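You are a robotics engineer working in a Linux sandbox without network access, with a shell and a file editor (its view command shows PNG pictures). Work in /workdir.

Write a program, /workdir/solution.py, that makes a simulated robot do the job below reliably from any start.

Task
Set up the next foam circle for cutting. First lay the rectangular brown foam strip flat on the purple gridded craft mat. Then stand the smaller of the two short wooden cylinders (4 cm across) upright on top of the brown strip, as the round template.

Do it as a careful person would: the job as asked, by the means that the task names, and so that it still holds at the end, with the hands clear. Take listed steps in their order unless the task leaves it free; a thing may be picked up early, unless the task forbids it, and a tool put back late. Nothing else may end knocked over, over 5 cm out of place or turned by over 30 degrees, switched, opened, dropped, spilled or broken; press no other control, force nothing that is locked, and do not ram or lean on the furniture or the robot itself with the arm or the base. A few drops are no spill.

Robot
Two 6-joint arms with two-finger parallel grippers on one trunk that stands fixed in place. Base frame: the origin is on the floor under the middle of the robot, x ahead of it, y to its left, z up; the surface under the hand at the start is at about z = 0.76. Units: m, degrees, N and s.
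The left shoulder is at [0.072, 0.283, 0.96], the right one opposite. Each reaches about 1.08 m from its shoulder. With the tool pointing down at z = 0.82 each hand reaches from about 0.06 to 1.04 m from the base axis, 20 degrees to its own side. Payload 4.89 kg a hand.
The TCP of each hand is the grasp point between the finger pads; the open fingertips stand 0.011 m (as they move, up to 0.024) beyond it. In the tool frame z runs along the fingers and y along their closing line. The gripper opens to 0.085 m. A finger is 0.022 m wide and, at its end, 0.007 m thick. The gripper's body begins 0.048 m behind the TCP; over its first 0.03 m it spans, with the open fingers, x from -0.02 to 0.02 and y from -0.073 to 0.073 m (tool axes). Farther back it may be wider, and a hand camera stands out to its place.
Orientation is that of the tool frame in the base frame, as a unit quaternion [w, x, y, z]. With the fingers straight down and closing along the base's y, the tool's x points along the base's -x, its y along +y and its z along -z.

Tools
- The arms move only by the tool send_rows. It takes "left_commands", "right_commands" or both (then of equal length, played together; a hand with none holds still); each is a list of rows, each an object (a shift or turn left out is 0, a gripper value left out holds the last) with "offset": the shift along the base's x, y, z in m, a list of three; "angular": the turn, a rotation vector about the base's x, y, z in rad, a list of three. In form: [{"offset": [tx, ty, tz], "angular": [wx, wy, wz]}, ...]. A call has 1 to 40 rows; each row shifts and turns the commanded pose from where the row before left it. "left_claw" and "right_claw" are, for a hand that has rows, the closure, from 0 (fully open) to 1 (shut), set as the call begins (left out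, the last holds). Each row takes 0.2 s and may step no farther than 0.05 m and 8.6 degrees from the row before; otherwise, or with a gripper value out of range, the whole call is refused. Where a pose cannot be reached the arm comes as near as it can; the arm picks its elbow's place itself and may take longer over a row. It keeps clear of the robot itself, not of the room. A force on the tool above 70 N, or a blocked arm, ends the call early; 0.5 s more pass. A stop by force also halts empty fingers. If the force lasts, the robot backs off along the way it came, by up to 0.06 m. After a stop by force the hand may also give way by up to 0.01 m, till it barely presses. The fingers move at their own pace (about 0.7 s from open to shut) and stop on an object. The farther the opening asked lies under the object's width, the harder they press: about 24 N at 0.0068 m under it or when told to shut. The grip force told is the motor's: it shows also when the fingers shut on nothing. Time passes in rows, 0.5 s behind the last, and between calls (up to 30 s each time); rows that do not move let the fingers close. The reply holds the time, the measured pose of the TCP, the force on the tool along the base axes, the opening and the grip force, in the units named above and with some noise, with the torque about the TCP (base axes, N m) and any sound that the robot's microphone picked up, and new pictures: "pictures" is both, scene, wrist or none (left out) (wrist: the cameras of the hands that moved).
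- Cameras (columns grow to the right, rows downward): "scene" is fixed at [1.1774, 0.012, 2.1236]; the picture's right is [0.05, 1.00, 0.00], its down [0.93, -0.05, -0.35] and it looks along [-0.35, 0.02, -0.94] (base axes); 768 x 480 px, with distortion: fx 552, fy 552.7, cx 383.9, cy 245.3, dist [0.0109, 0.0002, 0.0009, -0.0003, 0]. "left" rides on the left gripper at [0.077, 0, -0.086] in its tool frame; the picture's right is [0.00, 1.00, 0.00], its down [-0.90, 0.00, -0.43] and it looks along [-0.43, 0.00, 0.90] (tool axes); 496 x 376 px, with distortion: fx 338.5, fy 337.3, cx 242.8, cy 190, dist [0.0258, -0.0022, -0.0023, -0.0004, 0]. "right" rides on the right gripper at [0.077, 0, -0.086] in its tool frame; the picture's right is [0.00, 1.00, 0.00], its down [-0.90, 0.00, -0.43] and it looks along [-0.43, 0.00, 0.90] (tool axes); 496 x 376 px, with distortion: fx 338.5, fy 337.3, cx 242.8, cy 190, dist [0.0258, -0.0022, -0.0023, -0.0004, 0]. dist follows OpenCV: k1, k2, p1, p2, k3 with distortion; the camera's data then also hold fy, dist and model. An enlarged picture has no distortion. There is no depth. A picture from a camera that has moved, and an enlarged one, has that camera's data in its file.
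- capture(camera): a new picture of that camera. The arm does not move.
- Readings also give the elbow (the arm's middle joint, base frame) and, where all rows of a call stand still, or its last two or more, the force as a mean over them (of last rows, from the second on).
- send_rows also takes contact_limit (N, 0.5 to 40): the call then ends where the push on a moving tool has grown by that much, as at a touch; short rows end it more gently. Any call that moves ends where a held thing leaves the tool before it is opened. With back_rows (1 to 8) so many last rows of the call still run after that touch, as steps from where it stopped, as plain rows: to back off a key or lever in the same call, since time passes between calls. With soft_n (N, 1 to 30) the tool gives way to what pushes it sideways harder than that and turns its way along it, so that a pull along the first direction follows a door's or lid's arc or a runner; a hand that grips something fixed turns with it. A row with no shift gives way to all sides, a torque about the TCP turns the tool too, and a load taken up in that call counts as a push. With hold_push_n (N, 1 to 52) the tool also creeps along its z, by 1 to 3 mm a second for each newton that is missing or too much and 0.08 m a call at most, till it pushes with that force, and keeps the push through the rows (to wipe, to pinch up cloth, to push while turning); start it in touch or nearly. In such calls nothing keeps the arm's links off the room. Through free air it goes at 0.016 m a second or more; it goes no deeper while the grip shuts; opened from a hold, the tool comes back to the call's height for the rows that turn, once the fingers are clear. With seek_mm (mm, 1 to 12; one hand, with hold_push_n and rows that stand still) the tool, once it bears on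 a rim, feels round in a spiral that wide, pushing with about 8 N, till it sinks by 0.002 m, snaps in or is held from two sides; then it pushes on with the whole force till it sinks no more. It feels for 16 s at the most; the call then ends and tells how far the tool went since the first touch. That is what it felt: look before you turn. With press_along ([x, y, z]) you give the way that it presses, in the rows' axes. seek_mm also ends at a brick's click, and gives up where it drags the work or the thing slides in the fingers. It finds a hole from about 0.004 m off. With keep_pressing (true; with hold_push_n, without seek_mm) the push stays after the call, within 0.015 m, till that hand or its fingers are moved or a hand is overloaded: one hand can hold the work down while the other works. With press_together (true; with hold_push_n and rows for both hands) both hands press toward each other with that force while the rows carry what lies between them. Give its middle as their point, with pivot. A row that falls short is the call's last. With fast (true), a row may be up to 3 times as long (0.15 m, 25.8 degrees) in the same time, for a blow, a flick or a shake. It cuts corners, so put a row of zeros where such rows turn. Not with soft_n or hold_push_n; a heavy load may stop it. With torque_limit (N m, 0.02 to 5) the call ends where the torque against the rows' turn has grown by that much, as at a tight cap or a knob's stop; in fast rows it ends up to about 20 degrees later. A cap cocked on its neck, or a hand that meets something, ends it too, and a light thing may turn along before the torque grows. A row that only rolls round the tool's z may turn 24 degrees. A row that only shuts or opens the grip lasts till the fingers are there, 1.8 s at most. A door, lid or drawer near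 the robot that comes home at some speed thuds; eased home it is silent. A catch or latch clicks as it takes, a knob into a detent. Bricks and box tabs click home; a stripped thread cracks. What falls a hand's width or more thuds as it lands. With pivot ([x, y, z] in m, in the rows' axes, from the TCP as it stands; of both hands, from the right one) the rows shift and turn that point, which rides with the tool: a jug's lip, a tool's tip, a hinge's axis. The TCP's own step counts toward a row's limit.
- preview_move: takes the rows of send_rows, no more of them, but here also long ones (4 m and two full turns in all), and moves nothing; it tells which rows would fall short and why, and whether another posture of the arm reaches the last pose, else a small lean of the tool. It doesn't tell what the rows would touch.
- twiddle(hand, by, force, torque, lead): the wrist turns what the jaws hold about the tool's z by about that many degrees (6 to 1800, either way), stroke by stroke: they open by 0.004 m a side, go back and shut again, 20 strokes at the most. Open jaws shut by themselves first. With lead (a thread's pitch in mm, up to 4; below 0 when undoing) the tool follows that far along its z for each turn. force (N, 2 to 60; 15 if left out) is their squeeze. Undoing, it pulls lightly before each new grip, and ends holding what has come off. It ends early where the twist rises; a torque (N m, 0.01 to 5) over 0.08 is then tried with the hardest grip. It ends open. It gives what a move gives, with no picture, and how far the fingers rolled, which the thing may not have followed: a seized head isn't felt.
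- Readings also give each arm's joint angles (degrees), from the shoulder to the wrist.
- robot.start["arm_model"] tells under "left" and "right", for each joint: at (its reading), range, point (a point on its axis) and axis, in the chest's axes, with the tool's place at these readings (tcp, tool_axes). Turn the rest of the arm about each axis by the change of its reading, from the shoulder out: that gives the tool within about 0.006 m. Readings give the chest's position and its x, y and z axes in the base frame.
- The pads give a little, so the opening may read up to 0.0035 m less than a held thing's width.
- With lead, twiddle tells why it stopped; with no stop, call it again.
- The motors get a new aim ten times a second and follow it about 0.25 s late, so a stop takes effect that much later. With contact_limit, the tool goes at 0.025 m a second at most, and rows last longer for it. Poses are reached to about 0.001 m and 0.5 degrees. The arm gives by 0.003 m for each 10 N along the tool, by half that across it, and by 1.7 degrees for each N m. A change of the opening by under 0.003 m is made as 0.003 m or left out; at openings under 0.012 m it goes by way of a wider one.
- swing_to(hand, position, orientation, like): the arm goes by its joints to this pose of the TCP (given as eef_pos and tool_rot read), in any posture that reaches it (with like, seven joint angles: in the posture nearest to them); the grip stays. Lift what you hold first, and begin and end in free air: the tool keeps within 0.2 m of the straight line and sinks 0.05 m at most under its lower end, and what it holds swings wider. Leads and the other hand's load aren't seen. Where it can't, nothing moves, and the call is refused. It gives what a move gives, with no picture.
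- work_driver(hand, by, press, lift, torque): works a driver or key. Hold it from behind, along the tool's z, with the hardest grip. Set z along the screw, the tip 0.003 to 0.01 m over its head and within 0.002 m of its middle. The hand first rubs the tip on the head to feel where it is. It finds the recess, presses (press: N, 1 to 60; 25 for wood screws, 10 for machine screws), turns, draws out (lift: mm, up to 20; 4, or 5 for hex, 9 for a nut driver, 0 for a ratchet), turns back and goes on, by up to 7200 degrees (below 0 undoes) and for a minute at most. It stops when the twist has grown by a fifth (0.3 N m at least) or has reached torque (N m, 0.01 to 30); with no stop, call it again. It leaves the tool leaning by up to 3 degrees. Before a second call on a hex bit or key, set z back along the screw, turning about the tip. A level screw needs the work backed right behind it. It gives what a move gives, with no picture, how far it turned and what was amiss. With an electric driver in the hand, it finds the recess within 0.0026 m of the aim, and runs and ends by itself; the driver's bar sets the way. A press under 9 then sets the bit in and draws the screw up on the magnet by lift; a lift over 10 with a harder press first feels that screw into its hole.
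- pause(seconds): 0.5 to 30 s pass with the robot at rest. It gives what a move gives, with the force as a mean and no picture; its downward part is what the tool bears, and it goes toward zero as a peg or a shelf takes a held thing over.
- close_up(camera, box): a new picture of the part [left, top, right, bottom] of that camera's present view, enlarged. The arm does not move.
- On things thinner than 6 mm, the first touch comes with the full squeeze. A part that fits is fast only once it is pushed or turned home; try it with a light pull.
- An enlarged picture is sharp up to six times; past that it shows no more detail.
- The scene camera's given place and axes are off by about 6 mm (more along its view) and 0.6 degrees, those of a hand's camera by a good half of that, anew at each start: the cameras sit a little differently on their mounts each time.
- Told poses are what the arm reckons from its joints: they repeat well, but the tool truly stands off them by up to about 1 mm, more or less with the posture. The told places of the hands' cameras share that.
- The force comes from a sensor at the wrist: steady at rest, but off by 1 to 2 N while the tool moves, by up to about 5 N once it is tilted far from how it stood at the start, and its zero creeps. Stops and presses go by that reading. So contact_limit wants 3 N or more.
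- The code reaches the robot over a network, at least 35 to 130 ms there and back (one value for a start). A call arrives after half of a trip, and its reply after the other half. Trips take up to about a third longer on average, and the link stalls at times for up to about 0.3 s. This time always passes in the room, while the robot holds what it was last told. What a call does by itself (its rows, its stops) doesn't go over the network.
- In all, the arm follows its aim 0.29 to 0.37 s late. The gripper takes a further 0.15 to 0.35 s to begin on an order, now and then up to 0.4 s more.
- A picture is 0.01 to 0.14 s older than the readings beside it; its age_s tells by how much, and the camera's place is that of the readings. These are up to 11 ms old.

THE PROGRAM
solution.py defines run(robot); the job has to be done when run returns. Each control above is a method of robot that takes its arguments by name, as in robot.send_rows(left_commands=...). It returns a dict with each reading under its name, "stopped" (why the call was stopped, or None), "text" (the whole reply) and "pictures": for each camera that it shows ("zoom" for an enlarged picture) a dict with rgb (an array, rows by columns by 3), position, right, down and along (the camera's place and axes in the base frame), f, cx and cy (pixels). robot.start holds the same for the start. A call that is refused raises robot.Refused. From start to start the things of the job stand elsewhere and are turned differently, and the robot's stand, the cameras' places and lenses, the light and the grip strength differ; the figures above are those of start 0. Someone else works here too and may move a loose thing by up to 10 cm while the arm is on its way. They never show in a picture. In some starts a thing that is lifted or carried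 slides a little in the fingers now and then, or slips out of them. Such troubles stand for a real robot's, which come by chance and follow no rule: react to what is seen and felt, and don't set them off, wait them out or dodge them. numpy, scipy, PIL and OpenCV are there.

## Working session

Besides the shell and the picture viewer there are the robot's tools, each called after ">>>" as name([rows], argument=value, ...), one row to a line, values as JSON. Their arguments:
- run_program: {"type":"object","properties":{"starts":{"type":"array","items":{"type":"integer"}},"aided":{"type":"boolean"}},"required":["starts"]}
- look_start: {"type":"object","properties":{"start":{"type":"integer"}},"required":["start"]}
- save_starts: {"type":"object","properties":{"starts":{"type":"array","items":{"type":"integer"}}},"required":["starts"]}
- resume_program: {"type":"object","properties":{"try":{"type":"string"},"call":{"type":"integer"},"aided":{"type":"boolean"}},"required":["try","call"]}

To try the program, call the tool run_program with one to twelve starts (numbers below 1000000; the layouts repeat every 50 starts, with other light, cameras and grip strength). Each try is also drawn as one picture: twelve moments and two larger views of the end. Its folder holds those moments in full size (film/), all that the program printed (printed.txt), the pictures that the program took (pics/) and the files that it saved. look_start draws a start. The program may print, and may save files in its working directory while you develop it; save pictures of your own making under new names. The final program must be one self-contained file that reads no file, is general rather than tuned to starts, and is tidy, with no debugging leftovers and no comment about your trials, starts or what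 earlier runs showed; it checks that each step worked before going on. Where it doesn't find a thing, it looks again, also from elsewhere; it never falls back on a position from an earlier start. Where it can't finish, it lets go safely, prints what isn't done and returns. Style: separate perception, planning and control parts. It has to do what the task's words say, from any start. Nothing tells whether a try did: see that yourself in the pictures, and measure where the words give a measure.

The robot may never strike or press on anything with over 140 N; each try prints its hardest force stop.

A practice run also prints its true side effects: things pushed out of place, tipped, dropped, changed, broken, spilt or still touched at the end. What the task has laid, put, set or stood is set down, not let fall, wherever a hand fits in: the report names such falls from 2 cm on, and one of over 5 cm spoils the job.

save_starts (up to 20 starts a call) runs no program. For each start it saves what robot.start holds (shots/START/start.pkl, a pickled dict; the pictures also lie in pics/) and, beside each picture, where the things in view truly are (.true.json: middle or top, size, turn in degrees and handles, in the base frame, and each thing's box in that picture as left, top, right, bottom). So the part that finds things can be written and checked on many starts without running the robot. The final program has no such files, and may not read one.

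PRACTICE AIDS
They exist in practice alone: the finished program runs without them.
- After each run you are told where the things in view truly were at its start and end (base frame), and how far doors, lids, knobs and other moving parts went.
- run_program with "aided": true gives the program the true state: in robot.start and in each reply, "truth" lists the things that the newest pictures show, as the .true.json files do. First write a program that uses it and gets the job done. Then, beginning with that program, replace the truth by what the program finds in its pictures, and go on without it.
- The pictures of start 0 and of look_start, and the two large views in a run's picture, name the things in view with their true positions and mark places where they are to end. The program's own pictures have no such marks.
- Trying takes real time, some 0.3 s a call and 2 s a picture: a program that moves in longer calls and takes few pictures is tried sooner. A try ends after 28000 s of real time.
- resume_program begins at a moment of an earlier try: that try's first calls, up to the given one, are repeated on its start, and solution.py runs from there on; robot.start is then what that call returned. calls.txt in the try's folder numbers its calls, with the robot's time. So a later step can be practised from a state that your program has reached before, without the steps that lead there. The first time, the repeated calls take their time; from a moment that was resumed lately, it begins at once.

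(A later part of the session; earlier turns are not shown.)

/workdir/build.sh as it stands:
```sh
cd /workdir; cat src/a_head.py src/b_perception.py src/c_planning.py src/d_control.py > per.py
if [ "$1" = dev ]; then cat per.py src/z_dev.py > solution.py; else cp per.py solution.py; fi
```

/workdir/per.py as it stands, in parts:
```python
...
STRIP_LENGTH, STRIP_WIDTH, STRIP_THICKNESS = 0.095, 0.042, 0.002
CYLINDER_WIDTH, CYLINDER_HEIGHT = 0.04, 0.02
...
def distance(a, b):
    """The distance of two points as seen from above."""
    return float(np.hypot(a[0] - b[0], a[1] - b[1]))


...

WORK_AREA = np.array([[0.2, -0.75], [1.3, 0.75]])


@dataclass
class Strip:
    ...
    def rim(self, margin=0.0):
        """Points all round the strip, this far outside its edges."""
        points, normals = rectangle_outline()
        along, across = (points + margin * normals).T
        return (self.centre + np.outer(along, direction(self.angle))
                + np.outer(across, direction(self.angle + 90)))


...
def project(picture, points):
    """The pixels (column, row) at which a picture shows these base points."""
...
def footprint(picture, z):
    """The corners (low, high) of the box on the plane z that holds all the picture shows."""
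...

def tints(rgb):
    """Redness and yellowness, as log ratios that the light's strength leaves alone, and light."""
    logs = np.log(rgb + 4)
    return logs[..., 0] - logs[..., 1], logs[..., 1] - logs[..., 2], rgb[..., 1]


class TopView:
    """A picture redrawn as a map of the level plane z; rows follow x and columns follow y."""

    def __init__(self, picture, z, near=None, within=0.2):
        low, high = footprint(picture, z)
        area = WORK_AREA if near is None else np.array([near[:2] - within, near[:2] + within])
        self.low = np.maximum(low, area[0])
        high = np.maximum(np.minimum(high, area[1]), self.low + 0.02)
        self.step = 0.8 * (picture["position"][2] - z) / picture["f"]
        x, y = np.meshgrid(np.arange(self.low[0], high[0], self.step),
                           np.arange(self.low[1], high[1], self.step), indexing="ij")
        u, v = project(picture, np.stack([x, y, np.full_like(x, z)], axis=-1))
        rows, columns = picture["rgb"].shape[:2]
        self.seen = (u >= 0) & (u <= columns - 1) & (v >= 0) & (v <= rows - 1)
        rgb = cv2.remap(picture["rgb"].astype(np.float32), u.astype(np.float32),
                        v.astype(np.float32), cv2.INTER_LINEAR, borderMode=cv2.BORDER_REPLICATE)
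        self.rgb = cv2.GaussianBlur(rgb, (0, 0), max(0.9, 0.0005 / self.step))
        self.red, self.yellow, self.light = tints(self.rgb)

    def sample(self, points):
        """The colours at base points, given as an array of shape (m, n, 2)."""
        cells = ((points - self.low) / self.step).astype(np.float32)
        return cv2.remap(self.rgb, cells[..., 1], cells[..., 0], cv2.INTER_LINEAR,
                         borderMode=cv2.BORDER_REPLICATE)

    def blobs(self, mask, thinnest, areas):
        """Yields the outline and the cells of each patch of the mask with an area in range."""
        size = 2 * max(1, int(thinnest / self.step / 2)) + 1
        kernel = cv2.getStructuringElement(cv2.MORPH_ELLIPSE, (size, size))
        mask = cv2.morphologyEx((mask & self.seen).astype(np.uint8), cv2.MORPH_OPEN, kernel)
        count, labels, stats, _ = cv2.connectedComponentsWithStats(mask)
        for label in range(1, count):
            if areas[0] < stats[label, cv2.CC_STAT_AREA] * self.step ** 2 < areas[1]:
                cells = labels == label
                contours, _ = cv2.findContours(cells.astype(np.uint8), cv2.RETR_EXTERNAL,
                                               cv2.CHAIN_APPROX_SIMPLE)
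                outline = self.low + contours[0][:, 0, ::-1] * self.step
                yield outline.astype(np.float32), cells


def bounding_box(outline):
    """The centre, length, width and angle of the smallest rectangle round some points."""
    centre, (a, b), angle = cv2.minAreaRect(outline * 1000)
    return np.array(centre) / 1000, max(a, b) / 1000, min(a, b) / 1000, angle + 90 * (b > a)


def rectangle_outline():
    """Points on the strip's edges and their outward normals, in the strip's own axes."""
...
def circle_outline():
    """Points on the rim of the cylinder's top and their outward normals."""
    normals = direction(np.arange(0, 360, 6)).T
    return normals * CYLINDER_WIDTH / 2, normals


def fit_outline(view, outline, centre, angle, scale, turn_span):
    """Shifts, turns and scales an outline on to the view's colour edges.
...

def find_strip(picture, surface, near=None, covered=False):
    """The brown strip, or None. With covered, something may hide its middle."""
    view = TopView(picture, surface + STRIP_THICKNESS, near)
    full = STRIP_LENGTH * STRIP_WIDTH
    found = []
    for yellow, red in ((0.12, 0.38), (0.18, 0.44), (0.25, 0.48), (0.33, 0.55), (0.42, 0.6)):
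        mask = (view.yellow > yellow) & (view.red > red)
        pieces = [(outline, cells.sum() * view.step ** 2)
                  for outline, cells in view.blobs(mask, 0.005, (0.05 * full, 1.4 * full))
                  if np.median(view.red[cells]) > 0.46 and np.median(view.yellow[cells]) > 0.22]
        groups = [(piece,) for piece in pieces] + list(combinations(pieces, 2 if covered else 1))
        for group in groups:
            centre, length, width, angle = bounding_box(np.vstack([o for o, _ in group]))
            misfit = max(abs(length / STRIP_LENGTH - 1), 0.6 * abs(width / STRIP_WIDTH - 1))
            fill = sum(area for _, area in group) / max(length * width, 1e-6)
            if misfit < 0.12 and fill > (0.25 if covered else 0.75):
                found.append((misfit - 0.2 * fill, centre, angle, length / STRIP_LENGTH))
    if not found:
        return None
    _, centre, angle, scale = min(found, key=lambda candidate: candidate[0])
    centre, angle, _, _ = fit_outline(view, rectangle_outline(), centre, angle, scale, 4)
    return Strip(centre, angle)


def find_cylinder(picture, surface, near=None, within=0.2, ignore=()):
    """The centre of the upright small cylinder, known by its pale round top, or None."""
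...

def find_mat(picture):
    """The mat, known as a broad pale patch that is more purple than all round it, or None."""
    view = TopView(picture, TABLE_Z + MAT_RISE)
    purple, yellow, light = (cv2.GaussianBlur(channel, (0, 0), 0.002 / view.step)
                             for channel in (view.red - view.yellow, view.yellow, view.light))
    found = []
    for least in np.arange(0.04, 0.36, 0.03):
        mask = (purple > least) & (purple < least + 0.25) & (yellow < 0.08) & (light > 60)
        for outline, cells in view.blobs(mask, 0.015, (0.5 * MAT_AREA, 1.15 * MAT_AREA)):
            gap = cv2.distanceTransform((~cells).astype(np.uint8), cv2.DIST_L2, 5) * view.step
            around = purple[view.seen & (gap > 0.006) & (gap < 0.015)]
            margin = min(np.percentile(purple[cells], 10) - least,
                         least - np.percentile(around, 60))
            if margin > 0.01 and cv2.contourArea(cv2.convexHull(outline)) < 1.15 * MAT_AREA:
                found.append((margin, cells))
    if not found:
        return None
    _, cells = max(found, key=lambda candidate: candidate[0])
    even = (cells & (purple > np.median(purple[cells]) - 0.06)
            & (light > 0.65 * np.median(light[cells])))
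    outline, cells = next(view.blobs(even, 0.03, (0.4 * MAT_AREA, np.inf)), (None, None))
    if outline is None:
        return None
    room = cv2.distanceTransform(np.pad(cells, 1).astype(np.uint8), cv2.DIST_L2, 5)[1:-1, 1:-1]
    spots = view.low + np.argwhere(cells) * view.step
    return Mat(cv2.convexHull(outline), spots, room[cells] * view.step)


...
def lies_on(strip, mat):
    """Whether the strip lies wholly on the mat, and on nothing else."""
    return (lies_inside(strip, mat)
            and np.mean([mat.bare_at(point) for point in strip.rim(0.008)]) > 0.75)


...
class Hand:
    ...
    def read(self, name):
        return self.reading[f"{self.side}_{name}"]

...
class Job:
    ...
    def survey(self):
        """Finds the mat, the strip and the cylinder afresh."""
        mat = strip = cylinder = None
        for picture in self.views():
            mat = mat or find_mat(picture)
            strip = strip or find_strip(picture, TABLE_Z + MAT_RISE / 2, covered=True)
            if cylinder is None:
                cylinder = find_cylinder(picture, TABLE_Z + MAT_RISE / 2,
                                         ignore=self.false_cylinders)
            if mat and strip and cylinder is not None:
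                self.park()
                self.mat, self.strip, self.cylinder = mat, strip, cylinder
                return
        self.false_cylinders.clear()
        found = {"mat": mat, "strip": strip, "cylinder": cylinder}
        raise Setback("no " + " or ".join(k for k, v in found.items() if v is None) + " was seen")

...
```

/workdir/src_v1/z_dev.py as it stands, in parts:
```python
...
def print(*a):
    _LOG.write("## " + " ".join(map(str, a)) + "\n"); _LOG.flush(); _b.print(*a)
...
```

```bash
cd /workdir && cut -c1-200 runs/009_start6/log.txt | grep -v "n=1 " | head -64; cat test_scene.py; cat mont.py
```

```text
1 send left t=2.3 n=8 [0.4888, 0.5805, 1.063] F[0.2, -1.1, 0.0] op=0.0851 g=0.0 J[-38, -6, 0, 108, 101, 90, -38] 
2 send right t=5.2 n=11 [0.4888, -0.5803, 1.0626] F[0.1, 0.8, -0.2] op=0.0851 g=0.0 J[-38, -6, 0, 108, 101, 90, -38] 
3 capt scene t=None [('foam ', [0.561, -0.004, 0.761], 179.0, 0), ('small', [0.646, 0.224, 0.77], -100.0, 0)]
4 send right t=10.6 n=15 [0.5628, -0.0071, 0.9245] F[0.3, 1.2, -0.3] op=0.0563 g=0.1 J[37, 38, 0, 71, 89, 115, -49] 
5 capt right t=None [('foam ', [0.561, -0.004, 0.761], 179.0, 0), ('small', [0.646, 0.224, 0.77], -100.0, 0)]
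6 send right t=12.2 n=3 [0.5633, -0.0025, 0.8197] F[0.0, 1.2, -0.2] op=0.0563 g=0.1 J[37, 45, 0, 76, 100, 115, -48] 
7 capt right t=None [('foam ', [0.561, -0.004, 0.761], 179.0, 0), ('small', [0.646, 0.224, 0.77], -100.0, 0)]
9 send right t=17.1 n=17 [0.5638, -0.0016, 0.7825] F[0.8, 1.3, 0.9] op=0.0563 g=0.4 J[37, 48, 0, 77, 104, 114, -48] stopped in row 15 (right hand): the force on the tool changed by as mu
11 send right t=19.8 n=3 [0.5637, -0.0014, 0.7848] F[0.4, 1.2, 0.1] op=0.042 g=10.5 J[37, 48, 0, 77, 104, 114, -48] 
12 send right t=21.5 n=5 [0.5637, -0.0015, 0.8189] F[0.6, 1.6, -0.4] op=0.042 g=10.5 J[37, 45, 0, 76, 100, 114, -48] 
13 send right t=22.8 n=15 [0.6483, -0.0001, 0.8195] F[0.3, 1.7, 0.3] op=0.0367 g=0.0 J[35, 49, 0, 71, 111, 120, -71] stopped in row 4 (right hand): the held thing left the tool; the comma
## Looking again, as the thing slipped out of the fingers.
14 send right t=24.5 n=3 [0.6483, -0.0003, 0.8194] F[0.0, 1.4, 0.0] op=0.0596 g=0.2 J[35, 49, 0, 71, 111, 120, -71] 
15 send right t=26.0 n=4 [0.6478, -0.0004, 0.9251] F[0.0, 1.3, -0.3] op=0.0596 g=0.1 J[35, 42, 0, 66, 99, 120, -71] 
16 send right t=30.0 n=16 [0.49, -0.5795, 1.0617] F[-0.6, 0.6, -0.4] op=0.0596 g=0.1 J[-38, -6, 0, 107, 101, 90, -37] 
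17 capt scene t=None [('foam ', [0.597, -0.003, 0.761], -175.0, 0), ('small', [0.646, 0.224, 0.77], -100.0, 0)]
18 send right t=35.1 n=15 [0.5991, -0.0077, 0.9247] F[0.0, 1.4, -0.9] op=0.0557 g=0.2 J[36, 40, 0, 68, 91, 117, -55] 
19 capt right t=None [('foam ', [0.597, -0.003, 0.761], -175.0, 0), ('small', [0.646, 0.224, 0.77], -100.0, 0)]
20 send right t=36.7 n=3 [0.5991, -0.0002, 0.8187] F[0.1, 1.2, -0.2] op=0.0557 g=0.1 J[36, 47, 0, 72, 102, 117, -55] 
21 capt right t=None [('foam ', [0.597, -0.003, 0.761], -175.0, 0), ('small', [0.646, 0.224, 0.77], -100.0, 0)]
23 send right t=41.6 n=17 [0.5987, -0.0004, 0.7827] F[0.4, 1.3, 0.6] op=0.0557 g=0.2 J[36, 50, 0, 73, 105, 117, -54] stopped in row 15 (right hand): the force on the tool changed by as mu
25 send right t=44.6 n=3 [0.5986, -0.0005, 0.7848] F[0.4, 0.9, 0.1] op=0.042 g=12.4 J[36, 50, 0, 73, 105, 117, -54] 
26 send right t=46.4 n=5 [0.5982, -0.0004, 0.819] F[0.6, 1.5, -0.7] op=0.042 g=13.0 J[36, 47, 0, 73, 102, 117, -55] 
27 send right t=49.6 n=14 [0.8616, 0.0013, 0.8197] F[-1.1, 1.2, 0.0] op=0.0389 g=0.0 J[26, 62, 0, 53, 138, 114, -134] stopped in row 12 (right hand): the held thing left the tool; the comm
## Looking again, as the thing slipped out of the fingers.
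28 send right t=51.3 n=3 [0.8616, 0.0013, 0.8195] F[-0.9, 1.1, -0.1] op=0.0596 g=0.1 J[26, 62, 0, 53, 138, 114, -134] 
29 send right t=52.8 n=4 [0.8614, 0.0013, 0.9245] F[-0.9, 1.6, 0.1] op=0.0596 g=0.1 J[26, 56, 0, 50, 128, 114, -134] 
30 send right t=58.0 n=22 [0.4896, -0.5795, 1.0623] F[0.0, 0.4, -0.2] op=0.0596 g=0.1 J[-38, -6, 0, 108, 102, 90, -37] 
31 capt scene t=None [('foam ', [0.804, -0.005, 0.767], -127.0, 1), ('small', [0.646, 0.224, 0.77], -100.0, 0)]
32 send right t=65.0 n=20 [0.8054, -0.0108, 0.9245] F[-0.6, 0.9, 0.2] op=0.0557 g=0.0 J[28, 50, 0, 58, 124, 119, -119] 
33 capt right t=None [('foam ', [0.804, -0.005, 0.767], -127.0, 1), ('small', [0.646, 0.224, 0.77], -100.0, 0)]
34 send right t=66.8 n=3 [0.8157, -0.0112, 0.8192] F[0.1, 0.9, 0.2] op=0.0557 g=0.0 J[27, 58, 0, 60, 133, 119, -120] 
35 capt right t=None [('foam ', [0.804, -0.005, 0.767], -127.0, 1), ('small', [0.646, 0.224, 0.77], -100.0, 0)]
38 send right t=73.3 n=17 [0.8157, -0.011, 0.7865] F[-0.8, 0.9, 1.3] op=0.0557 g=0.3 J[27, 61, 0, 60, 136, 119, -120] stopped in row 14 (right hand): the force on the tool changed by as mu
40 send right t=76.2 n=3 [0.8159, -0.0107, 0.7887] F[-0.5, 1.2, 0.0] op=0.042 g=13.2 J[27, 61, 0, 60, 136, 119, -120] 
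41 send right t=77.7 n=4 [0.8155, -0.0108, 0.82] F[-0.5, 1.4, -0.3] op=0.042 g=12.7 J[27, 58, 0, 60, 133, 119, -120] 
42 send right t=79.6 n=6 [0.9436, -0.0021, 0.8186] F[-1.2, 0.7, 0.1] op=0.042 g=13.1 J[21, 72, 0, 36, 136, 106, -153] 
43 send right t=83.0 n=17 [0.9436, -0.002, 0.7906] F[-0.7, 0.6, 0.9] op=0.042 g=12.7 J[21, 74, 0, 36, 138, 106, -153] stopped in row 14 (right hand): the force on the tool changed by as mu
44 send right t=84.7 n=3 [0.9435, -0.002, 0.7906] F[-1.0, 0.6, 0.2] op=0.0596 g=0.2 J[21, 74, 0, 36, 138, 106, -153] 
45 send right t=86.4 n=5 [0.9437, -0.0021, 0.9244] F[-0.9, 0.6, -0.7] op=0.0596 g=0.0 J[21, 66, 0, 31, 125, 106, -153] 
46 send right t=92.0 n=24 [0.4894, -0.5804, 1.0621] F[-0.1, 0.0, -0.6] op=0.0596 g=0.1 J[-38, -6, 0, 108, 102, 90, -38] 
47 capt scene t=None [('foam ', [0.93, 0.0, 0.767], -97.0, 0), ('small', [0.646, 0.224, 0.77], -100.0, 0)]
48 send left t=98.2 n=21 [0.6469, 0.2147, 0.925] F[-1.4, 0.9, 3.4] op=0.0605 g=0.1 J[15, 21, 0, 112, 157, 112, -140] 
49 capt left t=None [('foam ', [0.93, 0.0, 0.767], -97.0, 0), ('small', [0.646, 0.224, 0.77], -100.0, 0)]
50 send left t=99.7 n=3 [0.6446, 0.223, 0.8184] F[-0.5, -0.1, 3.5] op=0.0605 g=0.1 J[15, 33, 0, 116, 173, 112, -140] 
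51 capt left t=None [('foam ', [0.93, 0.0, 0.767], -97.0, 0), ('small', [0.646, 0.224, 0.77], -100.0, 0)]
53 send left t=104.6 n=17 [0.6448, 0.224, 0.7821] F[-1.8, 0.5, 4.9] op=0.0605 g=0.1 J[14, 37, 0, 116, 178, 112, -140] stopped in row 15 (left hand): the force on the tool changed by as muc
55 send left t=108.1 n=3 [0.6447, 0.2238, 0.7904] F[-0.9, -0.2, 3.6] op=0.0392 g=21.7 J[14, 36, 0, 116, 176, 112, -140] 
56 send left t=109.6 n=4 [0.6448, 0.2238, 0.8187] F[-0.6, 0.0, 2.5] op=0.0392 g=21.7 J[14, 32, 0, 116, 173, 111, -140] 
57 send left t=112.7 n=15 [0.8584, 0.0498, 0.8191] F[-1.7, -0.2, 3.1] op=0.0311 g=0.1 J[20, 56, 0, 68, 153, 105, -154] stopped in row 12 (left hand): the held thing left the tool; the comma
## Looking again, as the thing slipped out of the fingers.
58 send left t=114.5 n=3 [0.8584, 0.0497, 0.8194] F[-1.4, -0.2, 3.3] op=0.0605 g=0.0 J[20, 56, 0, 68, 153, 105, -154] 
59 send left t=116.0 n=4 [0.8584, 0.0497, 0.9234] F[-1.4, -0.2, 2.6] op=0.0605 g=0.1 J[20, 49, 0, 65, 142, 105, -154] 
60 send left t=121.5 n=24 [0.4894, 0.5805, 1.0624] F[0.4, 0.0, 0.5] op=0.0605 g=0.1 J[-38, -6, 0, 108, 101, 90, -38] 
61 capt scene t=None [('foam ', [0.93, 0.0, 0.767], -97.0, 0), ('small', [0.823, 0.078, 0.775], -122.0, 3)]
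62 send right t=129.1 n=24 [0.8204, 0.0734, 0.9241] F[-1.3, 0.7, -0.5] op=0.0596 g=0.1 J[29, 53, 0, 57, 138, 107, -150] 
63 capt right t=None [('foam ', [0.93, 0.0, 0.767], -97.0, 0), ('small', [0.823, 0.078, 0.775], -122.0, 3)]
64 send right t=130.7 n=3 [0.817, 0.0802, 0.8199] F[-1.3, 0.8, -0.3] op=0.0596 g=0.0 J[30, 60, 0, 59, 147, 108, -150] 
65 capt right t=None [('foam ', [0.93, 0.0, 0.767], -97.0, 0), ('small', [0.823, 0.078, 0.775], -122.0, 3)]
67 send right t=135.4 n=17 [0.8175, 0.0802, 0.7857] F[-0.9, 0.9, 0.9] op=0.0599 g=0.1 J[30, 63, 0, 59, 149, 108, -150] stopped in row 15 (right hand): the force on the tool changed by as mu
69 send right t=138.1 n=3 [0.8175, 0.08, 0.794] F[-0.8, 1.0, -0.3] op=0.0389 g=22.5 J[30, 62, 0, 59, 148, 107, -150] 
70 send right t=139.6 n=4 [0.8173, 0.0802, 0.8195] F[-1.1, 0.7, -0.2] op=0.0389 g=22.0 J[30, 60, 0, 59, 146, 107, -150] 
71 send right t=141.5 n=6 [0.931, -0.007, 0.8194] F[-1.3, 1.2, -0.9] op=0.0389 g=22.3 J[21, 68, 0, 43, 140, 105, -155] 
72 capt right t=None [('foam ', [0.93, 0.0, 0.767], -98.0, 0), ('small', [0.938, -0.008, 0.801], -125.0, 5)]
import json,pickle,numpy as np,time,sys
from per import *
import per
np.set_printoptions(precision=0,suppress=True,linewidth=200)
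good=[];bad=[]
for i in range(40):
    s=pickle.load(open(f'shots/{i}/start.pkl','rb')); p=s['pictures']['scene']
    t=json.load(open(f'shots/{i}/pics/000_scene.true.json'))['things']
    if hasattr(per,'DBG'): per.DBG.clear()
    st=find_strip(p,0.76); cy=find_cylinder(p,0.76); m=find_mat(p)
    e=lambda c,k: None if c is None else (c-t[k]['centre'][:2])*1000
    mb=None if m is None else bounding_box(m.outline[:,0])
    es,ec,em=e(st and st.centre,0),e(cy,2),e(mb and mb[0],1)
    if any(x is None or np.abs(x).max()>25 for x in (es,ec,em)) or np.abs(es-em).max()>8 or m.room.max()<0.078:
        print(i,'strip',es,'cyl',ec,'mat',em,mb and np.array(mb[1:3])*1000,m and round(m.room.max()*1000))
    for d in getattr(per,'DBG',[]):
        (good if distance(d[0],t[2]['centre'])<0.035 else bad).append((i,*(d[0]-t[1]['centre'][:2]),*d[1:]))
np.set_printoptions(precision=2,suppress=True,linewidth=200)
if good:
    good=np.array(good); bad=np.array(bad)
    print('scale sharp red yellow light even std'); print(np.percentile(good[:,3:],[0,5,50,95,100],axis=0))
    print(bad[(abs(bad[:,3]-1)<0.15)&(bad[:,4]>0.03)&(bad[:,5]<0.45)&((bad[:,6]>0.08)|(bad[:,7]>235))][:40])
import sys, cv2, numpy as np
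def mont(files, out, cols, scale=1.0):
    ims=[cv2.imread(f) for f in files]
    ims=[cv2.resize(i,None,fx=scale,fy=scale,interpolation=cv2.INTER_AREA if scale<1 else cv2.INTER_CUBIC) for i in ims]
    h=max(i.shape[0] for i in ims); w=max(i.shape[1] for i in ims)
    rows=(len(ims)+cols-1)//cols
    M=np.zeros((rows*h,cols*w,3),np.uint8)
    for k,i in enumerate(ims):
        r,c=divmod(k,cols); M[r*h:r*h+i.shape[0],c*w:c*w+i.shape[1]]=i
    cv2.imwrite(out,M)
if __name__=='__main__':
    mont(sys.argv[4:],sys.argv[1],int(sys.argv[2]),float(sys.argv[3]))
```

```bash
cd /workdir && cat > util.py <<'EOF'
import json, numpy as np, cv2
from PIL import Image
def load(path):
    d=json.load(open(path.replace('.png','.json')))
    p={k:(np.array(v) if isinstance(v,list) else v) for k,v in d.items()}
    p['rgb']=np.array(Image.open(path).convert('RGB'))
    return p
EOF
python - <<'EOF'
from util import *
from per import *
for f in ['runs/009_start1/pics/054_scene.png','runs/009_start1/pics/059_scene.png']+[f'runs/009_start8/pics/0{n}_scene.png' for n in (58,59,60,61)]:
    p=load(f); st=find_strip(p,0.763,covered=True); print(f,st,find_cylinder(p,0.763)); m=find_mat(p); print(st and lies_on(st,m))
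p=load('runs/009_start3/pics/039_right.png')
print(find_strip(p,0.766,np.array([0.92,0.0]),covered=True), find_cylinder(p,0.79,np.array([0.92,0.0]),0.05))
EOF
python mont.py /tmp/m.png 2 1.0 runs/009_start1/pics/054_scene.png runs/009_start8/pics/058_scene.png runs/009_start3/pics/039_right.png runs/009_start3/pics/063_right.png
```

```text
runs/009_start1/pics/054_scene.png Strip(centre=array([0.29062974, 0.12895893]), angle=np.float64(132.69016494750977)) [ 0.90793717 -0.00253487]
False
runs/009_start1/pics/059_scene.png Strip(centre=array([ 0.9099457 , -0.00277765]), angle=np.float64(170.6556376139323)) [ 0.90802675 -0.00239995]
True
runs/009_start8/pics/058_scene.png Strip(centre=array([1.27603874, 0.34769193]), angle=np.float64(89.99999999999999)) [0.99560482 0.06117119]
False
runs/009_start8/pics/059_scene.png Strip(centre=array([1.2762054 , 0.34877526]), angle=np.float64(90.06666666666666)) [0.99567367 0.06113826]
False
runs/009_start8/pics/060_scene.png Strip(centre=array([1.2757054 , 0.34936794]), angle=np.float64(90.0)) [0.99567367 0.06113826]
False
runs/009_start8/pics/061_scene.png Strip(centre=array([1.27553874, 0.34977526]), angle=np.float64(90.06666666666666)) [0.99560494 0.06117123]
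False
Strip(centre=array([0.91816783, 0.00229702]), angle=np.float64(169.59883778889974)) None
```

View /tmp/m.png

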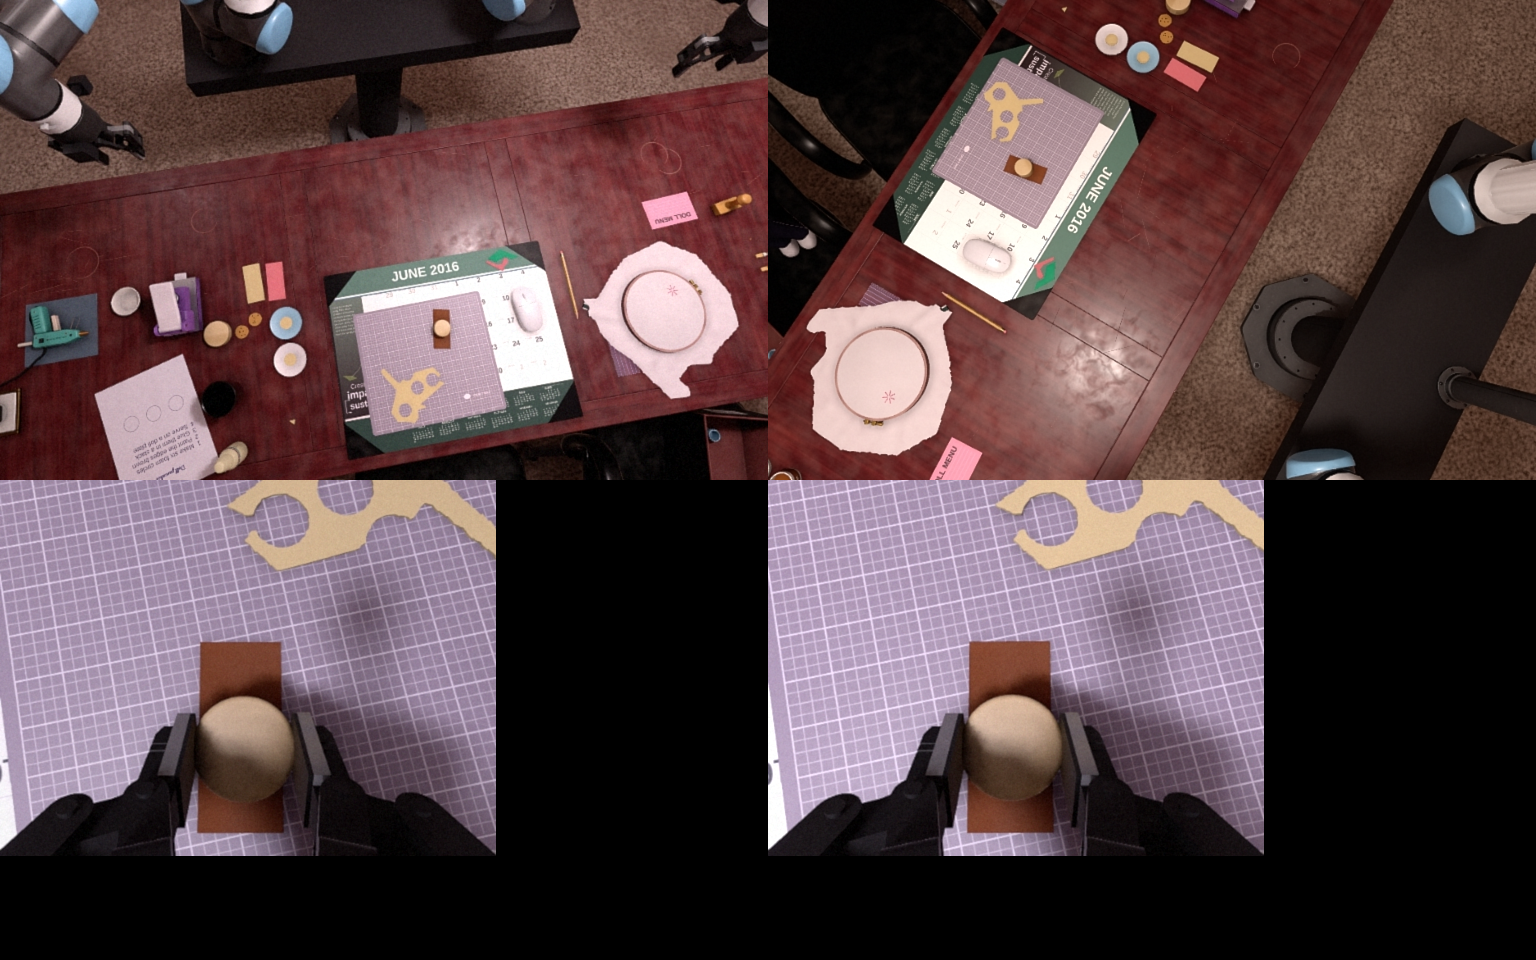

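```bash
cd /workdir && cat >> util.py <<'EOF'
import glob, os
def cases(pattern='runs/0*_start*'):
    """(file, cam, strip truth, cyl truth, mat truth) for all logged pictures"""
    out=[]
    for d in sorted(glob.glob(pattern)):
        if not os.path.exists(d+'/truth.jsonl'): continue
        pics=[f for f in sorted(glob.glob(d+'/pics/*.png')) if not os.path.basename(f).startswith('000')]
        T=[json.loads(l) for l in open(d+'/truth.jsonl')]
        if len(pics)!=len(T): print('mismatch',d,len(pics),len(T)); continue
        for f,t in zip(pics,T):
            th=t['things']
            st=next((x for x in th if x['name']=='foam strip'),None)
            cy=next((x for x in th if x['name']=='small wooden cake tier'),None)
            mt=next((x for x in th if x['name']=='gridded craft mat'),None)
            out.append((f,t['cam'],st,cy,mt))
    return out
EOF
python - <<'EOF'
from util import *
from per import *
import per
C=cases(); print(len(C)); print(C[0]); print(C[2])
p=load('runs/009_start3/pics/039_right.png')
view=TopView(p,0.81,np.array([0.92,0.0]),0.05)
for z in (0.806,0.81,0.813):
  view=TopView(p,z,np.array([0.92,0.0]),0.05)
  centre,_,scale,contrast=fit_outline(view,circle_outline(),np.array([0.917,0.001]),0,1,0)
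  face = view.sample(centre + np.multiply.outer([0.3, 0.5, 0.7], circle_outline()[0]))
  print(z,centre,scale,tints(np.median(face,axis=(0,1))),np.percentile(contrast,20))
cv2.imwrite('/tmp/m.png',np.hstack([view.rgb[...,::-1],np.dstack([np.clip(view.red*255,0,255)]*3),np.dstack([np.clip(view.yellow*255,0,255)]*3)]).astype(np.uint8))
EOF
```

```text
163
('runs/008_start0/pics/004_scene.png', 'scene', {'name': 'foam strip', 'centre': [0.501, -0.02, 0.761], 'size': [0.042, 0.095, 0.002], 'yaw': -49.0, 'tilt': 0, 'foot_top_z': [0.76, 0.762]}, {'name': 'small wooden cake tier', 'centre': [0.605, 0.295, 0.77], 'size': [0.04, 0.04, 0.02], 'yaw': 64.0, 'tilt': 0, 'foot_top_z': [0.76, 0.78]}, {'name': 'gridded craft mat', 'centre': [0.984, 0.008, 0.765], 'size': [0.322, 0.283, 0.002], 'yaw': -89.0, 'tilt': 0, 'foot_top_z': [0.764, 0.766]})
('runs/008_start0/pics/009_left.png', 'left', {'name': 'foam strip', 'centre': [0.501, -0.02, 0.761], 'size': [0.042, 0.095, 0.002], 'yaw': -49.0, 'tilt': 0, 'foot_top_z': [0.76, 0.762]}, {'name': 'small wooden cake tier', 'centre': [0.605, 0.295, 0.77], 'size': [0.04, 0.04, 0.02], 'yaw': 64.0, 'tilt': 0, 'foot_top_z': [0.76, 0.78]}, {'name': 'gridded craft mat', 'centre': [0.984, 0.008, 0.765], 'size': [0.322, 0.283, 0.002], 'yaw': -89.0, 'tilt': 0, 'foot_top_z': [0.764, 0.766]})
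0.806 [0.9155     0.00166667] 0.9466666666666667 (np.float32(0.19103146), np.float32(0.15602493), array(107.05338, dtype=float32)) 14.110672
0.81 [9.17916667e-01 7.50000000e-04] 0.8333333333333334 (np.float32(0.18484211), np.float32(0.13964319), array(124.00664, dtype=float32)) 3.7889786
0.813 [0.91625 0.0015 ] 0.8933333333333333 (np.float32(0.19538593), np.float32(0.16969442), array(105.595184, dtype=float32)) 14.546808
```

View /tmp/m.png

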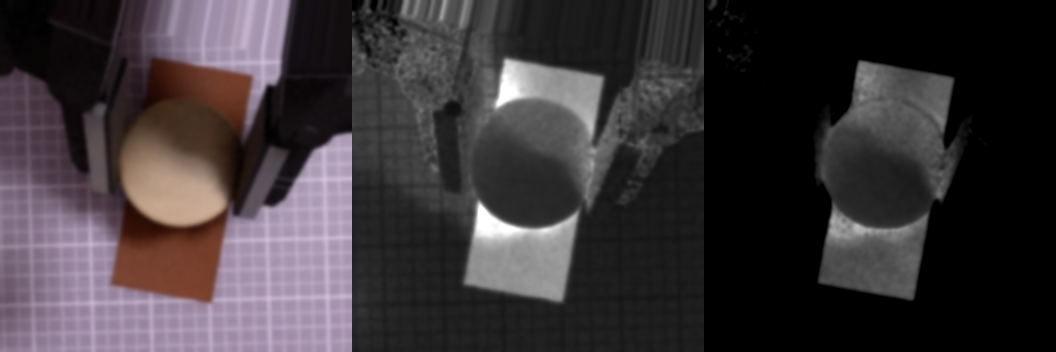

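```bash
cd /workdir && python - <<'EOF'
p='src/b_perception.py'
s=open(p).read()
a=s.index('def tints(rgb):'); b=s.index('    def blobs(')
s=s[:a]+'''class TopView:
    """A picture redrawn as a map of the level plane z; rows follow x and columns follow y.

    Colours are kept as redness and yellowness, which are log ratios that shadows change little.
    """

    def __init__(self, picture, z, near=None, within=0.2):
        low, high = footprint(picture, z)
        area = WORK_AREA if near is None else np.array([near[:2] - within, near[:2] + within])
        self.low = np.maximum(low, area[0])
        high = np.maximum(np.minimum(high, area[1]), self.low + 0.02)
        self.step = 0.8 * (picture["position"][2] - z) / picture["f"]
        x, y = np.meshgrid(np.arange(self.low[0], high[0], self.step),
                           np.arange(self.low[1], high[1], self.step), indexing="ij")
        u, v = project(picture, np.stack([x, y, np.full_like(x, z)], axis=-1))
        rows, columns = picture["rgb"].shape[:2]
        self.seen = (u >= 0) & (u <= columns - 1) & (v >= 0) & (v <= rows - 1)
        rgb = cv2.remap(picture["rgb"].astype(np.float32), u.astype(np.float32),
                        v.astype(np.float32), cv2.INTER_LINEAR, borderMode=cv2.BORDER_REPLICATE)
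        rgb = cv2.GaussianBlur(rgb, (0, 0), max(0.9, 0.0005 / self.step))
        logs = np.log(rgb + 4)
        self.red, self.yellow = logs[..., 0] - logs[..., 1], logs[..., 1] - logs[..., 2]
        self.light = rgb[..., 1]
        self.colours = np.dstack([self.red, self.yellow, LIGHT_WEIGHT * logs[..., 1]])

    def sample(self, points):
        """Redness, yellowness and weighted log light at base points of shape (m, n, 2)."""
        cells = ((points - self.low) / self.step).astype(np.float32)
        return cv2.remap(self.colours, cells[..., 1], cells[..., 0], cv2.INTER_LINEAR,
                         borderMode=cv2.BORDER_REPLICATE)

'''+s[b:]
s=s.replace('''WORK_AREA = np.array([[0.2, -0.75], [1.3, 0.75]])
''','''WORK_AREA = np.array([[0.2, -0.75], [1.3, 0.75]])
LIGHT_WEIGHT = 0.35  # of a change in log light, beside one in tint
''')
a=s.index('def find_strip('); b=s.index('def find_mat(')
s=s[:a]+'''def strip_evidence(view, strip):
    """The share of a supposed strip's rim that shows the strip's brown against another colour."""
    inset = max(0.002, 2 * view.step)
    inner, outer = view.sample(np.array([strip.rim(-inset), strip.rim(inset)]))
    brown = (inner[:, 0] > 0.46) & (inner[:, 1] > 0.15)
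    if not brown.any():
        return 0.0
    usual = np.median(inner[brown], axis=0)
    even = np.linalg.norm(inner - usual, axis=1) < np.linalg.norm(outer - usual, axis=1)
    return np.mean(brown & even & (np.linalg.norm(inner - outer, axis=1) > 0.18))


def find_strip(picture, surface, near=None):
    """The brown strip, or None. The cylinder or the fingers may hide its middle."""
    view = TopView(picture, surface + STRIP_THICKNESS, near)
    full = STRIP_LENGTH * STRIP_WIDTH
    tried, found = [], []
    for yellow, red in ((0.12, 0.38), (0.18, 0.44), (0.25, 0.48), (0.33, 0.55), (0.42, 0.6)):
        mask = (view.yellow > yellow) & (view.red > red)
        pieces = [outline for outline, cells in view.blobs(mask, 0.005, (0.05 * full, 1.4 * full))
                  if np.median(view.red[cells]) > 0.46 and np.median(view.yellow[cells]) > 0.22]
        for outline in pieces + [np.vstack(pair) for pair in combinations(pieces, 2)]:
            centre, length, width, angle = bounding_box(outline)
            if (abs(length / STRIP_LENGTH - 1) > 0.14 or abs(width / STRIP_WIDTH - 1) > 0.24
                    or any(distance(centre, other) < 0.002 for other in tried)):
                continue
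            tried.append(centre)
            centre, angle, scale, _ = fit_outline(view, rectangle_outline(), centre, angle, 1, 4)
            strip = Strip(centre, angle)
            evidence = strip_evidence(view, strip)
            DBG.append((centre, scale, evidence))
            if abs(scale - 1) < 0.1 and evidence > 0.5:
                found.append((evidence, strip))
    return max(found, key=lambda candidate: candidate[0])[1] if found else None


def find_cylinder(picture, surface, near=None, within=0.2, ignore=()):
    """The centre of the upright small cylinder, known by its pale round top, or None."""
    view = TopView(picture, surface + CYLINDER_HEIGHT, near, within)
    masks = [(view.red < red) & (view.yellow > yellow)
             for red in (0.45, 0.6) for yellow in (0.04, 0.1, 0.17, 0.25)]
    masks += [view.light > level for level in (50, 75, 110, 160, 215)]
    full = np.pi * CYLINDER_WIDTH ** 2 / 4
    tried, found = [], []
    for mask in masks:
        for outline, cells in view.blobs(mask, 0.01, (0.6 * full, 1.8 * full)):
            centre, length, width, _ = bounding_box(outline)
            if (length > 1.55 * CYLINDER_WIDTH or width < 0.7 * CYLINDER_WIDTH
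                    or any(distance(centre, other) < 0.002 for other in tried)
                    or any(distance(centre, other) < 0.035 for other in ignore)):
                continue
            tried.append(centre)
            centre, _, scale, contrast = fit_outline(view, circle_outline(), centre, 0, 1, 0)
            face = view.sample(centre + np.multiply.outer([0.3, 0.5, 0.7], circle_outline()[0]))
            red, yellow, shade = np.median(face, axis=(0, 1))
            light = np.exp(shade / LIGHT_WEIGHT)
            wooden = red < 0.5 and light > 45 and (0.08 < yellow < 0.5 or light > 235)
            sharpness = np.percentile(contrast, 20)
            mottling = np.linalg.norm(face[..., :2].std(axis=(0, 1)))
            DBG.append((centre, scale, sharpness, red, yellow, light, mottling))
            if wooden and abs(scale - 1) < 0.11 and sharpness > 0.04:
                found.append((abs(scale - 1) + 0.5 * mottling - 0.04 * np.log(sharpness), centre))
    return min(found, key=lambda candidate: candidate[0])[1] if found else None


DBG = []
'''+s[b:]
open(p,'w').write(s)
import re
p='src/d_control.py'
s=open(p).read()
s=s.replace(', covered=True','')
open(p,'w').write(s)
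EOF
cat > test_all.py <<'EOF'
import sys, json, pickle, time
from util import *
from per import *
import per
from multiprocessing import Pool
np.set_printoptions(precision=3,suppress=True,linewidth=200)
def visible(p,t,z,m=12):
    a=np.radians(t['yaw']); R=np.array([[np.cos(a),-np.sin(a)],[np.sin(a),np.cos(a)]])
    c=np.array([[sx*t['size'][0]/2,sy*t['size'][1]/2] for sx in(-1,1) for sy in(-1,1)])@R.T+t['centre'][:2]
    u,v=project(p,np.c_[c,np.full(4,z)]); h,w=p['rgb'].shape[:2]
    return (u>0).all() and (u<w).all() and (v>0).all() and (v<h).all()
def work(c):
    f,cam,st,cy,mt=c
    p=load(f); out=[]
    wrist=cam!='scene'
    for kind,t,fn in (('strip',st,find_strip),('cyl',cy,find_cylinder)):
        if t is None: continue
        surf=t['foot_top_z'][0] if wrist else 0.763
        if kind=='cyl' and wrist: surf=t['centre'][2]-0.01
        vis=visible(p,t,t['foot_top_z'][1])
        if hasattr(per,'DBG'): per.DBG.clear()
        t0=time.time()
        r=fn(p,surf)
        c_=None if r is None else (r.centre if kind=='strip' else r)
        err=None if r is None else (c_-t['centre'][:2])*1000
        dbg=[(distance(d[0],t['centre']),)+tuple(map(float,d[1:])) for d in getattr(per,'DBG',[])]
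        out.append((f,kind,wrist,vis,err,dbg,time.time()-t0))
    return out
if __name__=='__main__':
    C=cases()
    for d in sorted(glob.glob('shots/*')):
        t=json.load(open(d+'/pics/000_scene.true.json'))['things']
        g=lambda n: next((x for x in t if x['name']==n),None)
        C.append((d+'/pics/000_scene.png','scene',g('foam strip'),g('small wooden cake tier'),g('gridded craft mat')))
    with Pool(os.cpu_count()) as P: R=[r for rs in P.map(work,C) for r in rs]
    pickle.dump(R,open('/tmp/R.pkl','wb'))
    for f,kind,wrist,vis,err,dbg,dt in R:
        if (err is None and vis) or (err is not None and np.abs(err).max()>(6 if wrist else 28)):
            print(f,kind,'vis' if vis else 'out',err,[np.array(d) for d in dbg if d[0]<0.03][:2])
    print('n',len(R),'max time',max(r[6] for r in R))
    for kind in('strip','cyl'):
      for w in (False,True):
        good=[];bad=[]
        for f,k,wrist,vis,err,dbg,dt in R:
            if k!=kind or wrist!=w: continue
            g=[d for d in dbg if d[0]<(0.008 if w else 0.03)]
            if g and vis: good.append(max(g,key=lambda d:d[2]))
            bad+=[(d,f) for d in dbg if d[0]>0.035]
        if not good: continue
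        print(kind,'wrist' if w else 'scene',len(good)); print(np.percentile(np.array(good),[0,2,50,98,100],axis=0))
        if kind=='cyl': bad=[b for b in bad if abs(b[0][1]-1)<0.16 and b[0][3]<0.55 and (b[0][4]>0.06 or b[0][5]>235) and b[0][5]>40]
        bad.sort(key=lambda b:-b[0][2])
        for b in bad[:6]: print('   bad',np.array(b[0]),b[1])
EOF
sh build.sh dev; nproc; time python test_all.py
```

```text
2
runs/008_start5/pics/030_left.png cyl vis [-7.208  4.074] [array([  0.008,   0.983,   0.223,   0.056,   0.248, 244.635,   0.045])]
runs/009_start1/pics/042_right.png strip vis None [array([0.006, 0.941, 0.353])]
runs/009_start1/pics/042_right.png cyl vis [7.227 0.127] [array([ 0.007,  0.92 ,  0.109,  0.373,  0.373, 60.735,  0.14 ]), array([ 0.007,  0.92 ,  0.105,  0.371,  0.372, 60.831,  0.14 ])]
runs/009_start14/pics/004_scene.png cyl vis [ 259.35  -372.219] [array([  0.005,   1.107,   0.305,   0.201,   0.19 , 175.499,   0.009]), array([  0.005,   1.107,   0.306,   0.201,   0.19 , 175.464,   0.009])]
runs/009_start14/pics/024_scene.png cyl vis [ 259.016 -372.219] [array([  0.005,   1.107,   0.307,   0.198,   0.192, 175.48 ,   0.01 ]), array([  0.005,   1.107,   0.307,   0.198,   0.192, 175.402,   0.01 ])]
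runs/009_start20/pics/046_left.png strip vis None [array([0.002, 1.014, 0.471]), array([0.004, 0.995, 0.382])]
runs/009_start3/pics/039_right.png strip vis None [array([0.002, 0.941, 0.353]), array([0.002, 0.941, 0.338])]
runs/009_start3/pics/063_right.png strip vis None [array([0.002, 0.944, 0.338]), array([0.002, 0.944, 0.338])]
runs/009_start3/pics/065_right.png strip vis None [array([0.002, 0.938, 0.221]), array([0.002, 0.938, 0.25 ])]
runs/009_start3/pics/071_right.png strip vis None [array([0.002, 0.949, 0.456])]
runs/009_start7/pics/050_scene.png cyl vis None [array([  0.016,   1.13 ,   0.181,   0.188,   0.244, 181.98 ,   0.017]), array([  0.016,   1.133,   0.179,   0.188,   0.244, 181.96 ,   0.017])]
runs/009_start8/pics/070_scene.png cyl vis [ 171.862 -219.817] [array([  0.011,   1.057,   0.17 ,   0.229,   0.305, 185.225,   0.016]), array([  0.012,   1.06 ,   0.168,   0.229,   0.306, 185.214,   0.016])]
runs/009_start9/pics/024_scene.png strip vis None [array([0.014, 0.934, 0.176])]
runs/009_start9/pics/027_left.png cyl vis [-6.942 -1.763] [array([  0.007,   1.023,   0.155,   0.16 ,   0.114, 174.524,   0.016]), array([  0.007,   1.02 ,   0.155,   0.161,   0.114, 174.502,   0.016])]
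runs/009_start9/pics/029_left.png cyl vis [-6.812 -2.085] [array([  0.007,   1.023,   0.167,   0.042,   0.099, 247.889,   0.032])]
runs/009_start9/pics/038_left.png cyl vis [-6.091  1.449] [array([  0.006,   1.013,   0.198,   0.161,   0.118, 179.771,   0.062]), array([  0.006,   1.013,   0.197,   0.16 ,   0.118, 179.848,   0.062])]
runs/009_start9/pics/042_left.png strip vis None [array([0.006, 1.   , 0.5  ])]
runs/009_start9/pics/042_left.png cyl vis [-6.315  1.859] [array([  0.007,   1.027,   0.188,   0.16 ,   0.117, 172.262,   0.054]), array([  0.007,   1.027,   0.187,   0.16 ,   0.117, 172.265,   0.054])]
runs/009_start9/pics/048_left.png strip vis [-6.483  1.47 ] [array([0.007, 0.995, 0.794])]
runs/009_start9/pics/048_left.png cyl vis [-6.128  1.633] [array([ 0.006,  1.027,  0.259,  0.258,  0.212, 97.593,  0.059]), array([ 0.006,  1.027,  0.257,  0.258,  0.212, 97.538,  0.059])]
runs/009_start9/pics/052_scene.png strip vis None [array([0.014, 0.946, 0.015])]
shots/10/pics/000_scene.png cyl vis None [array([ 0.009,  1.153,  0.427,  0.331,  0.376, 84.981,  0.03 ])]
shots/14/pics/000_scene.png cyl vis [ 259.35  -372.219] [array([  0.005,   1.127,   0.374,   0.231,   0.216, 132.163,   0.014]), array([  0.005,   1.123,   0.375,   0.231,   0.216, 132.14 ,   0.014])]
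shots/21/pics/000_scene.png cyl vis None [array([  0.016,   1.127,   0.477,   0.238,   0.244, 157.243,   0.014])]
shots/30/pics/000_scene.png strip vis None []
shots/30/pics/000_scene.png cyl vis [-234.33   309.604] [array([  0.005,   1.11 ,   0.337,   0.221,   0.233, 151.253,   0.023]), array([  0.005,   1.11 ,   0.339,   0.222,   0.233, 151.127,   0.023])]
shots/38/pics/000_scene.png cyl vis [ 232.251 -724.322] [array([  0.004,   1.087,   0.2  ,   0.227,   0.227, 103.363,   0.024]), array([  0.004,   1.083,   0.198,   0.228,   0.228, 103.348,   0.024])]
n 406 max time 0.8255727291107178
strip scene 94
[[0.002 0.93  0.015]
 [0.003 0.932 0.48 ]
 [0.01  0.982 1.   ]
 [0.02  1.056 1.   ]
 [0.027 1.071 1.   ]]
   bad [0.48  0.874 0.515] runs/008_start5/pics/063_scene.png
   bad [0.482 0.874 0.515] runs/009_start8/pics/063_scene.png
   bad [0.491 0.874 0.485] runs/009_start1/pics/023_scene.png
   bad [0.551 0.874 0.485] shots/14/pics/000_scene.png
   bad [0.409 0.874 0.485] shots/19/pics/000_scene.png
   bad [0.672 1.126 0.485] shots/4/pics/000_scene.png
strip wrist 60
[[0.    0.938 0.25 ]
 [0.    0.941 0.341]
 [0.002 0.995 0.831]
 [0.006 1.033 1.   ]
 [0.007 1.042 1.   ]]
   bad [0.451 0.967 0.103] runs/009_start8/pics/034_left.png
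   bad [0.362 0.976 0.088] runs/009_start6/pics/066_left.png
   bad [0.461 1.068 0.088] runs/009_start8/pics/034_left.png
   bad [0.481 0.999 0.044] runs/008_start0/pics/058_left.png
   bad [0.35  0.938 0.044] runs/008_start5/pics/034_left.png
   bad [0.35  0.93  0.029] runs/008_start5/pics/034_left.png
cyl scene 95
[[  0.002   0.983   0.095   0.003   0.127  84.981   0.007]
 [  0.004   0.993   0.113   0.009   0.129  93.634   0.008]
 [  0.011   1.057   0.212   0.209   0.223 182.526   0.017]
 [  0.019   1.127   0.482   0.332   0.356 256.278   0.031]
 [  0.026   1.153   0.539   0.344   0.376 257.412   0.032]]
   bad [ 0.734  0.883  0.568  0.377  0.499 96.052  0.075] shots/35/pics/000_scene.png
   bad [ 0.775  0.88   0.544  0.389  0.51  90.853  0.065] shots/35/pics/000_scene.png
   bad [ 0.386  0.897  0.521  0.448  0.52  98.7    0.078] runs/009_start3/pics/025_scene.png
   bad [  0.472   0.863   0.519   0.372   0.473 117.744   0.075] shots/36/pics/000_scene.png
   bad [  0.511   0.85    0.517   0.335   0.525 107.521   0.072] shots/12/pics/000_scene.png
   bad [ 0.387  0.897  0.511  0.454  0.518 98.472  0.068] runs/009_start3/pics/049_scene.png
cyl wrist 78
[[  0.      0.92    0.091   0.042   0.099  60.735   0.012]
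 [  0.      0.943   0.101   0.11    0.116  70.541   0.015]
 [  0.002   1.007   0.17    0.197   0.228 148.448   0.055]
 [  0.007   1.055   0.427   0.365   0.391 231.888   0.14 ]
 [  0.007   1.06    0.455   0.39    0.419 247.889   0.212]]
   bad [ 0.194  0.997  0.022  0.362  0.233 70.971  0.082] runs/009_start8/pics/032_left.png
   bad [ 0.196  0.967  0.021  0.547  0.408 70.234  0.041] runs/009_start4/pics/008_left.png
   bad [ 0.146  1.09   0.021  0.333  0.209 83.29   0.059] runs/009_start8/pics/028_left.png
   bad [ 0.148  0.88   0.018  0.348  0.219 77.815  0.077] runs/009_start8/pics/028_left.png
   bad [ 0.713  0.887  0.014  0.347  0.145 66.556  0.075] runs/009_start1/pics/057_right.png
   bad [  0.267   0.913   0.011  -0.276   0.116 101.499   0.015] runs/009_start4/pics/006_left.png
real	0m39.324s
user	1m11.175s
sys	0m5.611s
```

```bash
cd /workdir && python - <<'EOF'
import pickle, collections
from util import *
R=pickle.load(open('/tmp/R.pkl','rb'))
E=collections.defaultdict(list)
for f,kind,wrist,vis,err,dbg,dt in R:
    if wrist and err is not None and vis and np.abs(err).max()<15:
        p=json.load(open(f.replace('.png','.json')))
        if p['position'][2]>0.97: continue
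        r=np.array(p['right'])[:2]; d=np.array(p['down'])[:2]
        E[f.split('/')[1]+f[-9:-4].strip('_')].append((err@r,err@d))
for k,v in E.items(): print(k,len(v),np.round(np.median(v,axis=0),1))
EOF
python mont.py /tmp/m.png 4 0.8 runs/009_start1/pics/008_right.png runs/009_start3/pics/009_right.png runs/009_start8/pics/009_left.png runs/008_start0/pics/009_left.png $(for s in 2 4 6 7 9 14 20; do ls runs/009_start$s/pics/*.png | grep -v "000_\|scene" | sed -n 2p; done) runs/009_start9/pics/029_left.png
```

```text
008_start0left 5 [-1.4 -2.6]
008_start5right 1 [ 2.3 -1.2]
008_start5left 7 [-0.8  0. ]
009_start1right 6 [-1.6 -5.3]
009_start14left 5 [ 0.5 -1.8]
009_start2right 6 [-3.1  2. ]
009_start20left 7 [-0.7 -0.5]
009_start3right 6 [0.5 1.1]
009_start4left 8 [ 0.4 -0.5]
009_start6right 6 [-1.6 -0.7]
009_start6left 1 [-0.7 -3.8]
009_start7right 6 [ 0.3 -1.8]
009_start8left 6 [ 0.7 -0. ]
009_start9right 1 [ 2.1 -4.2]
009_start9left 3 [-1.6  6.3]
```

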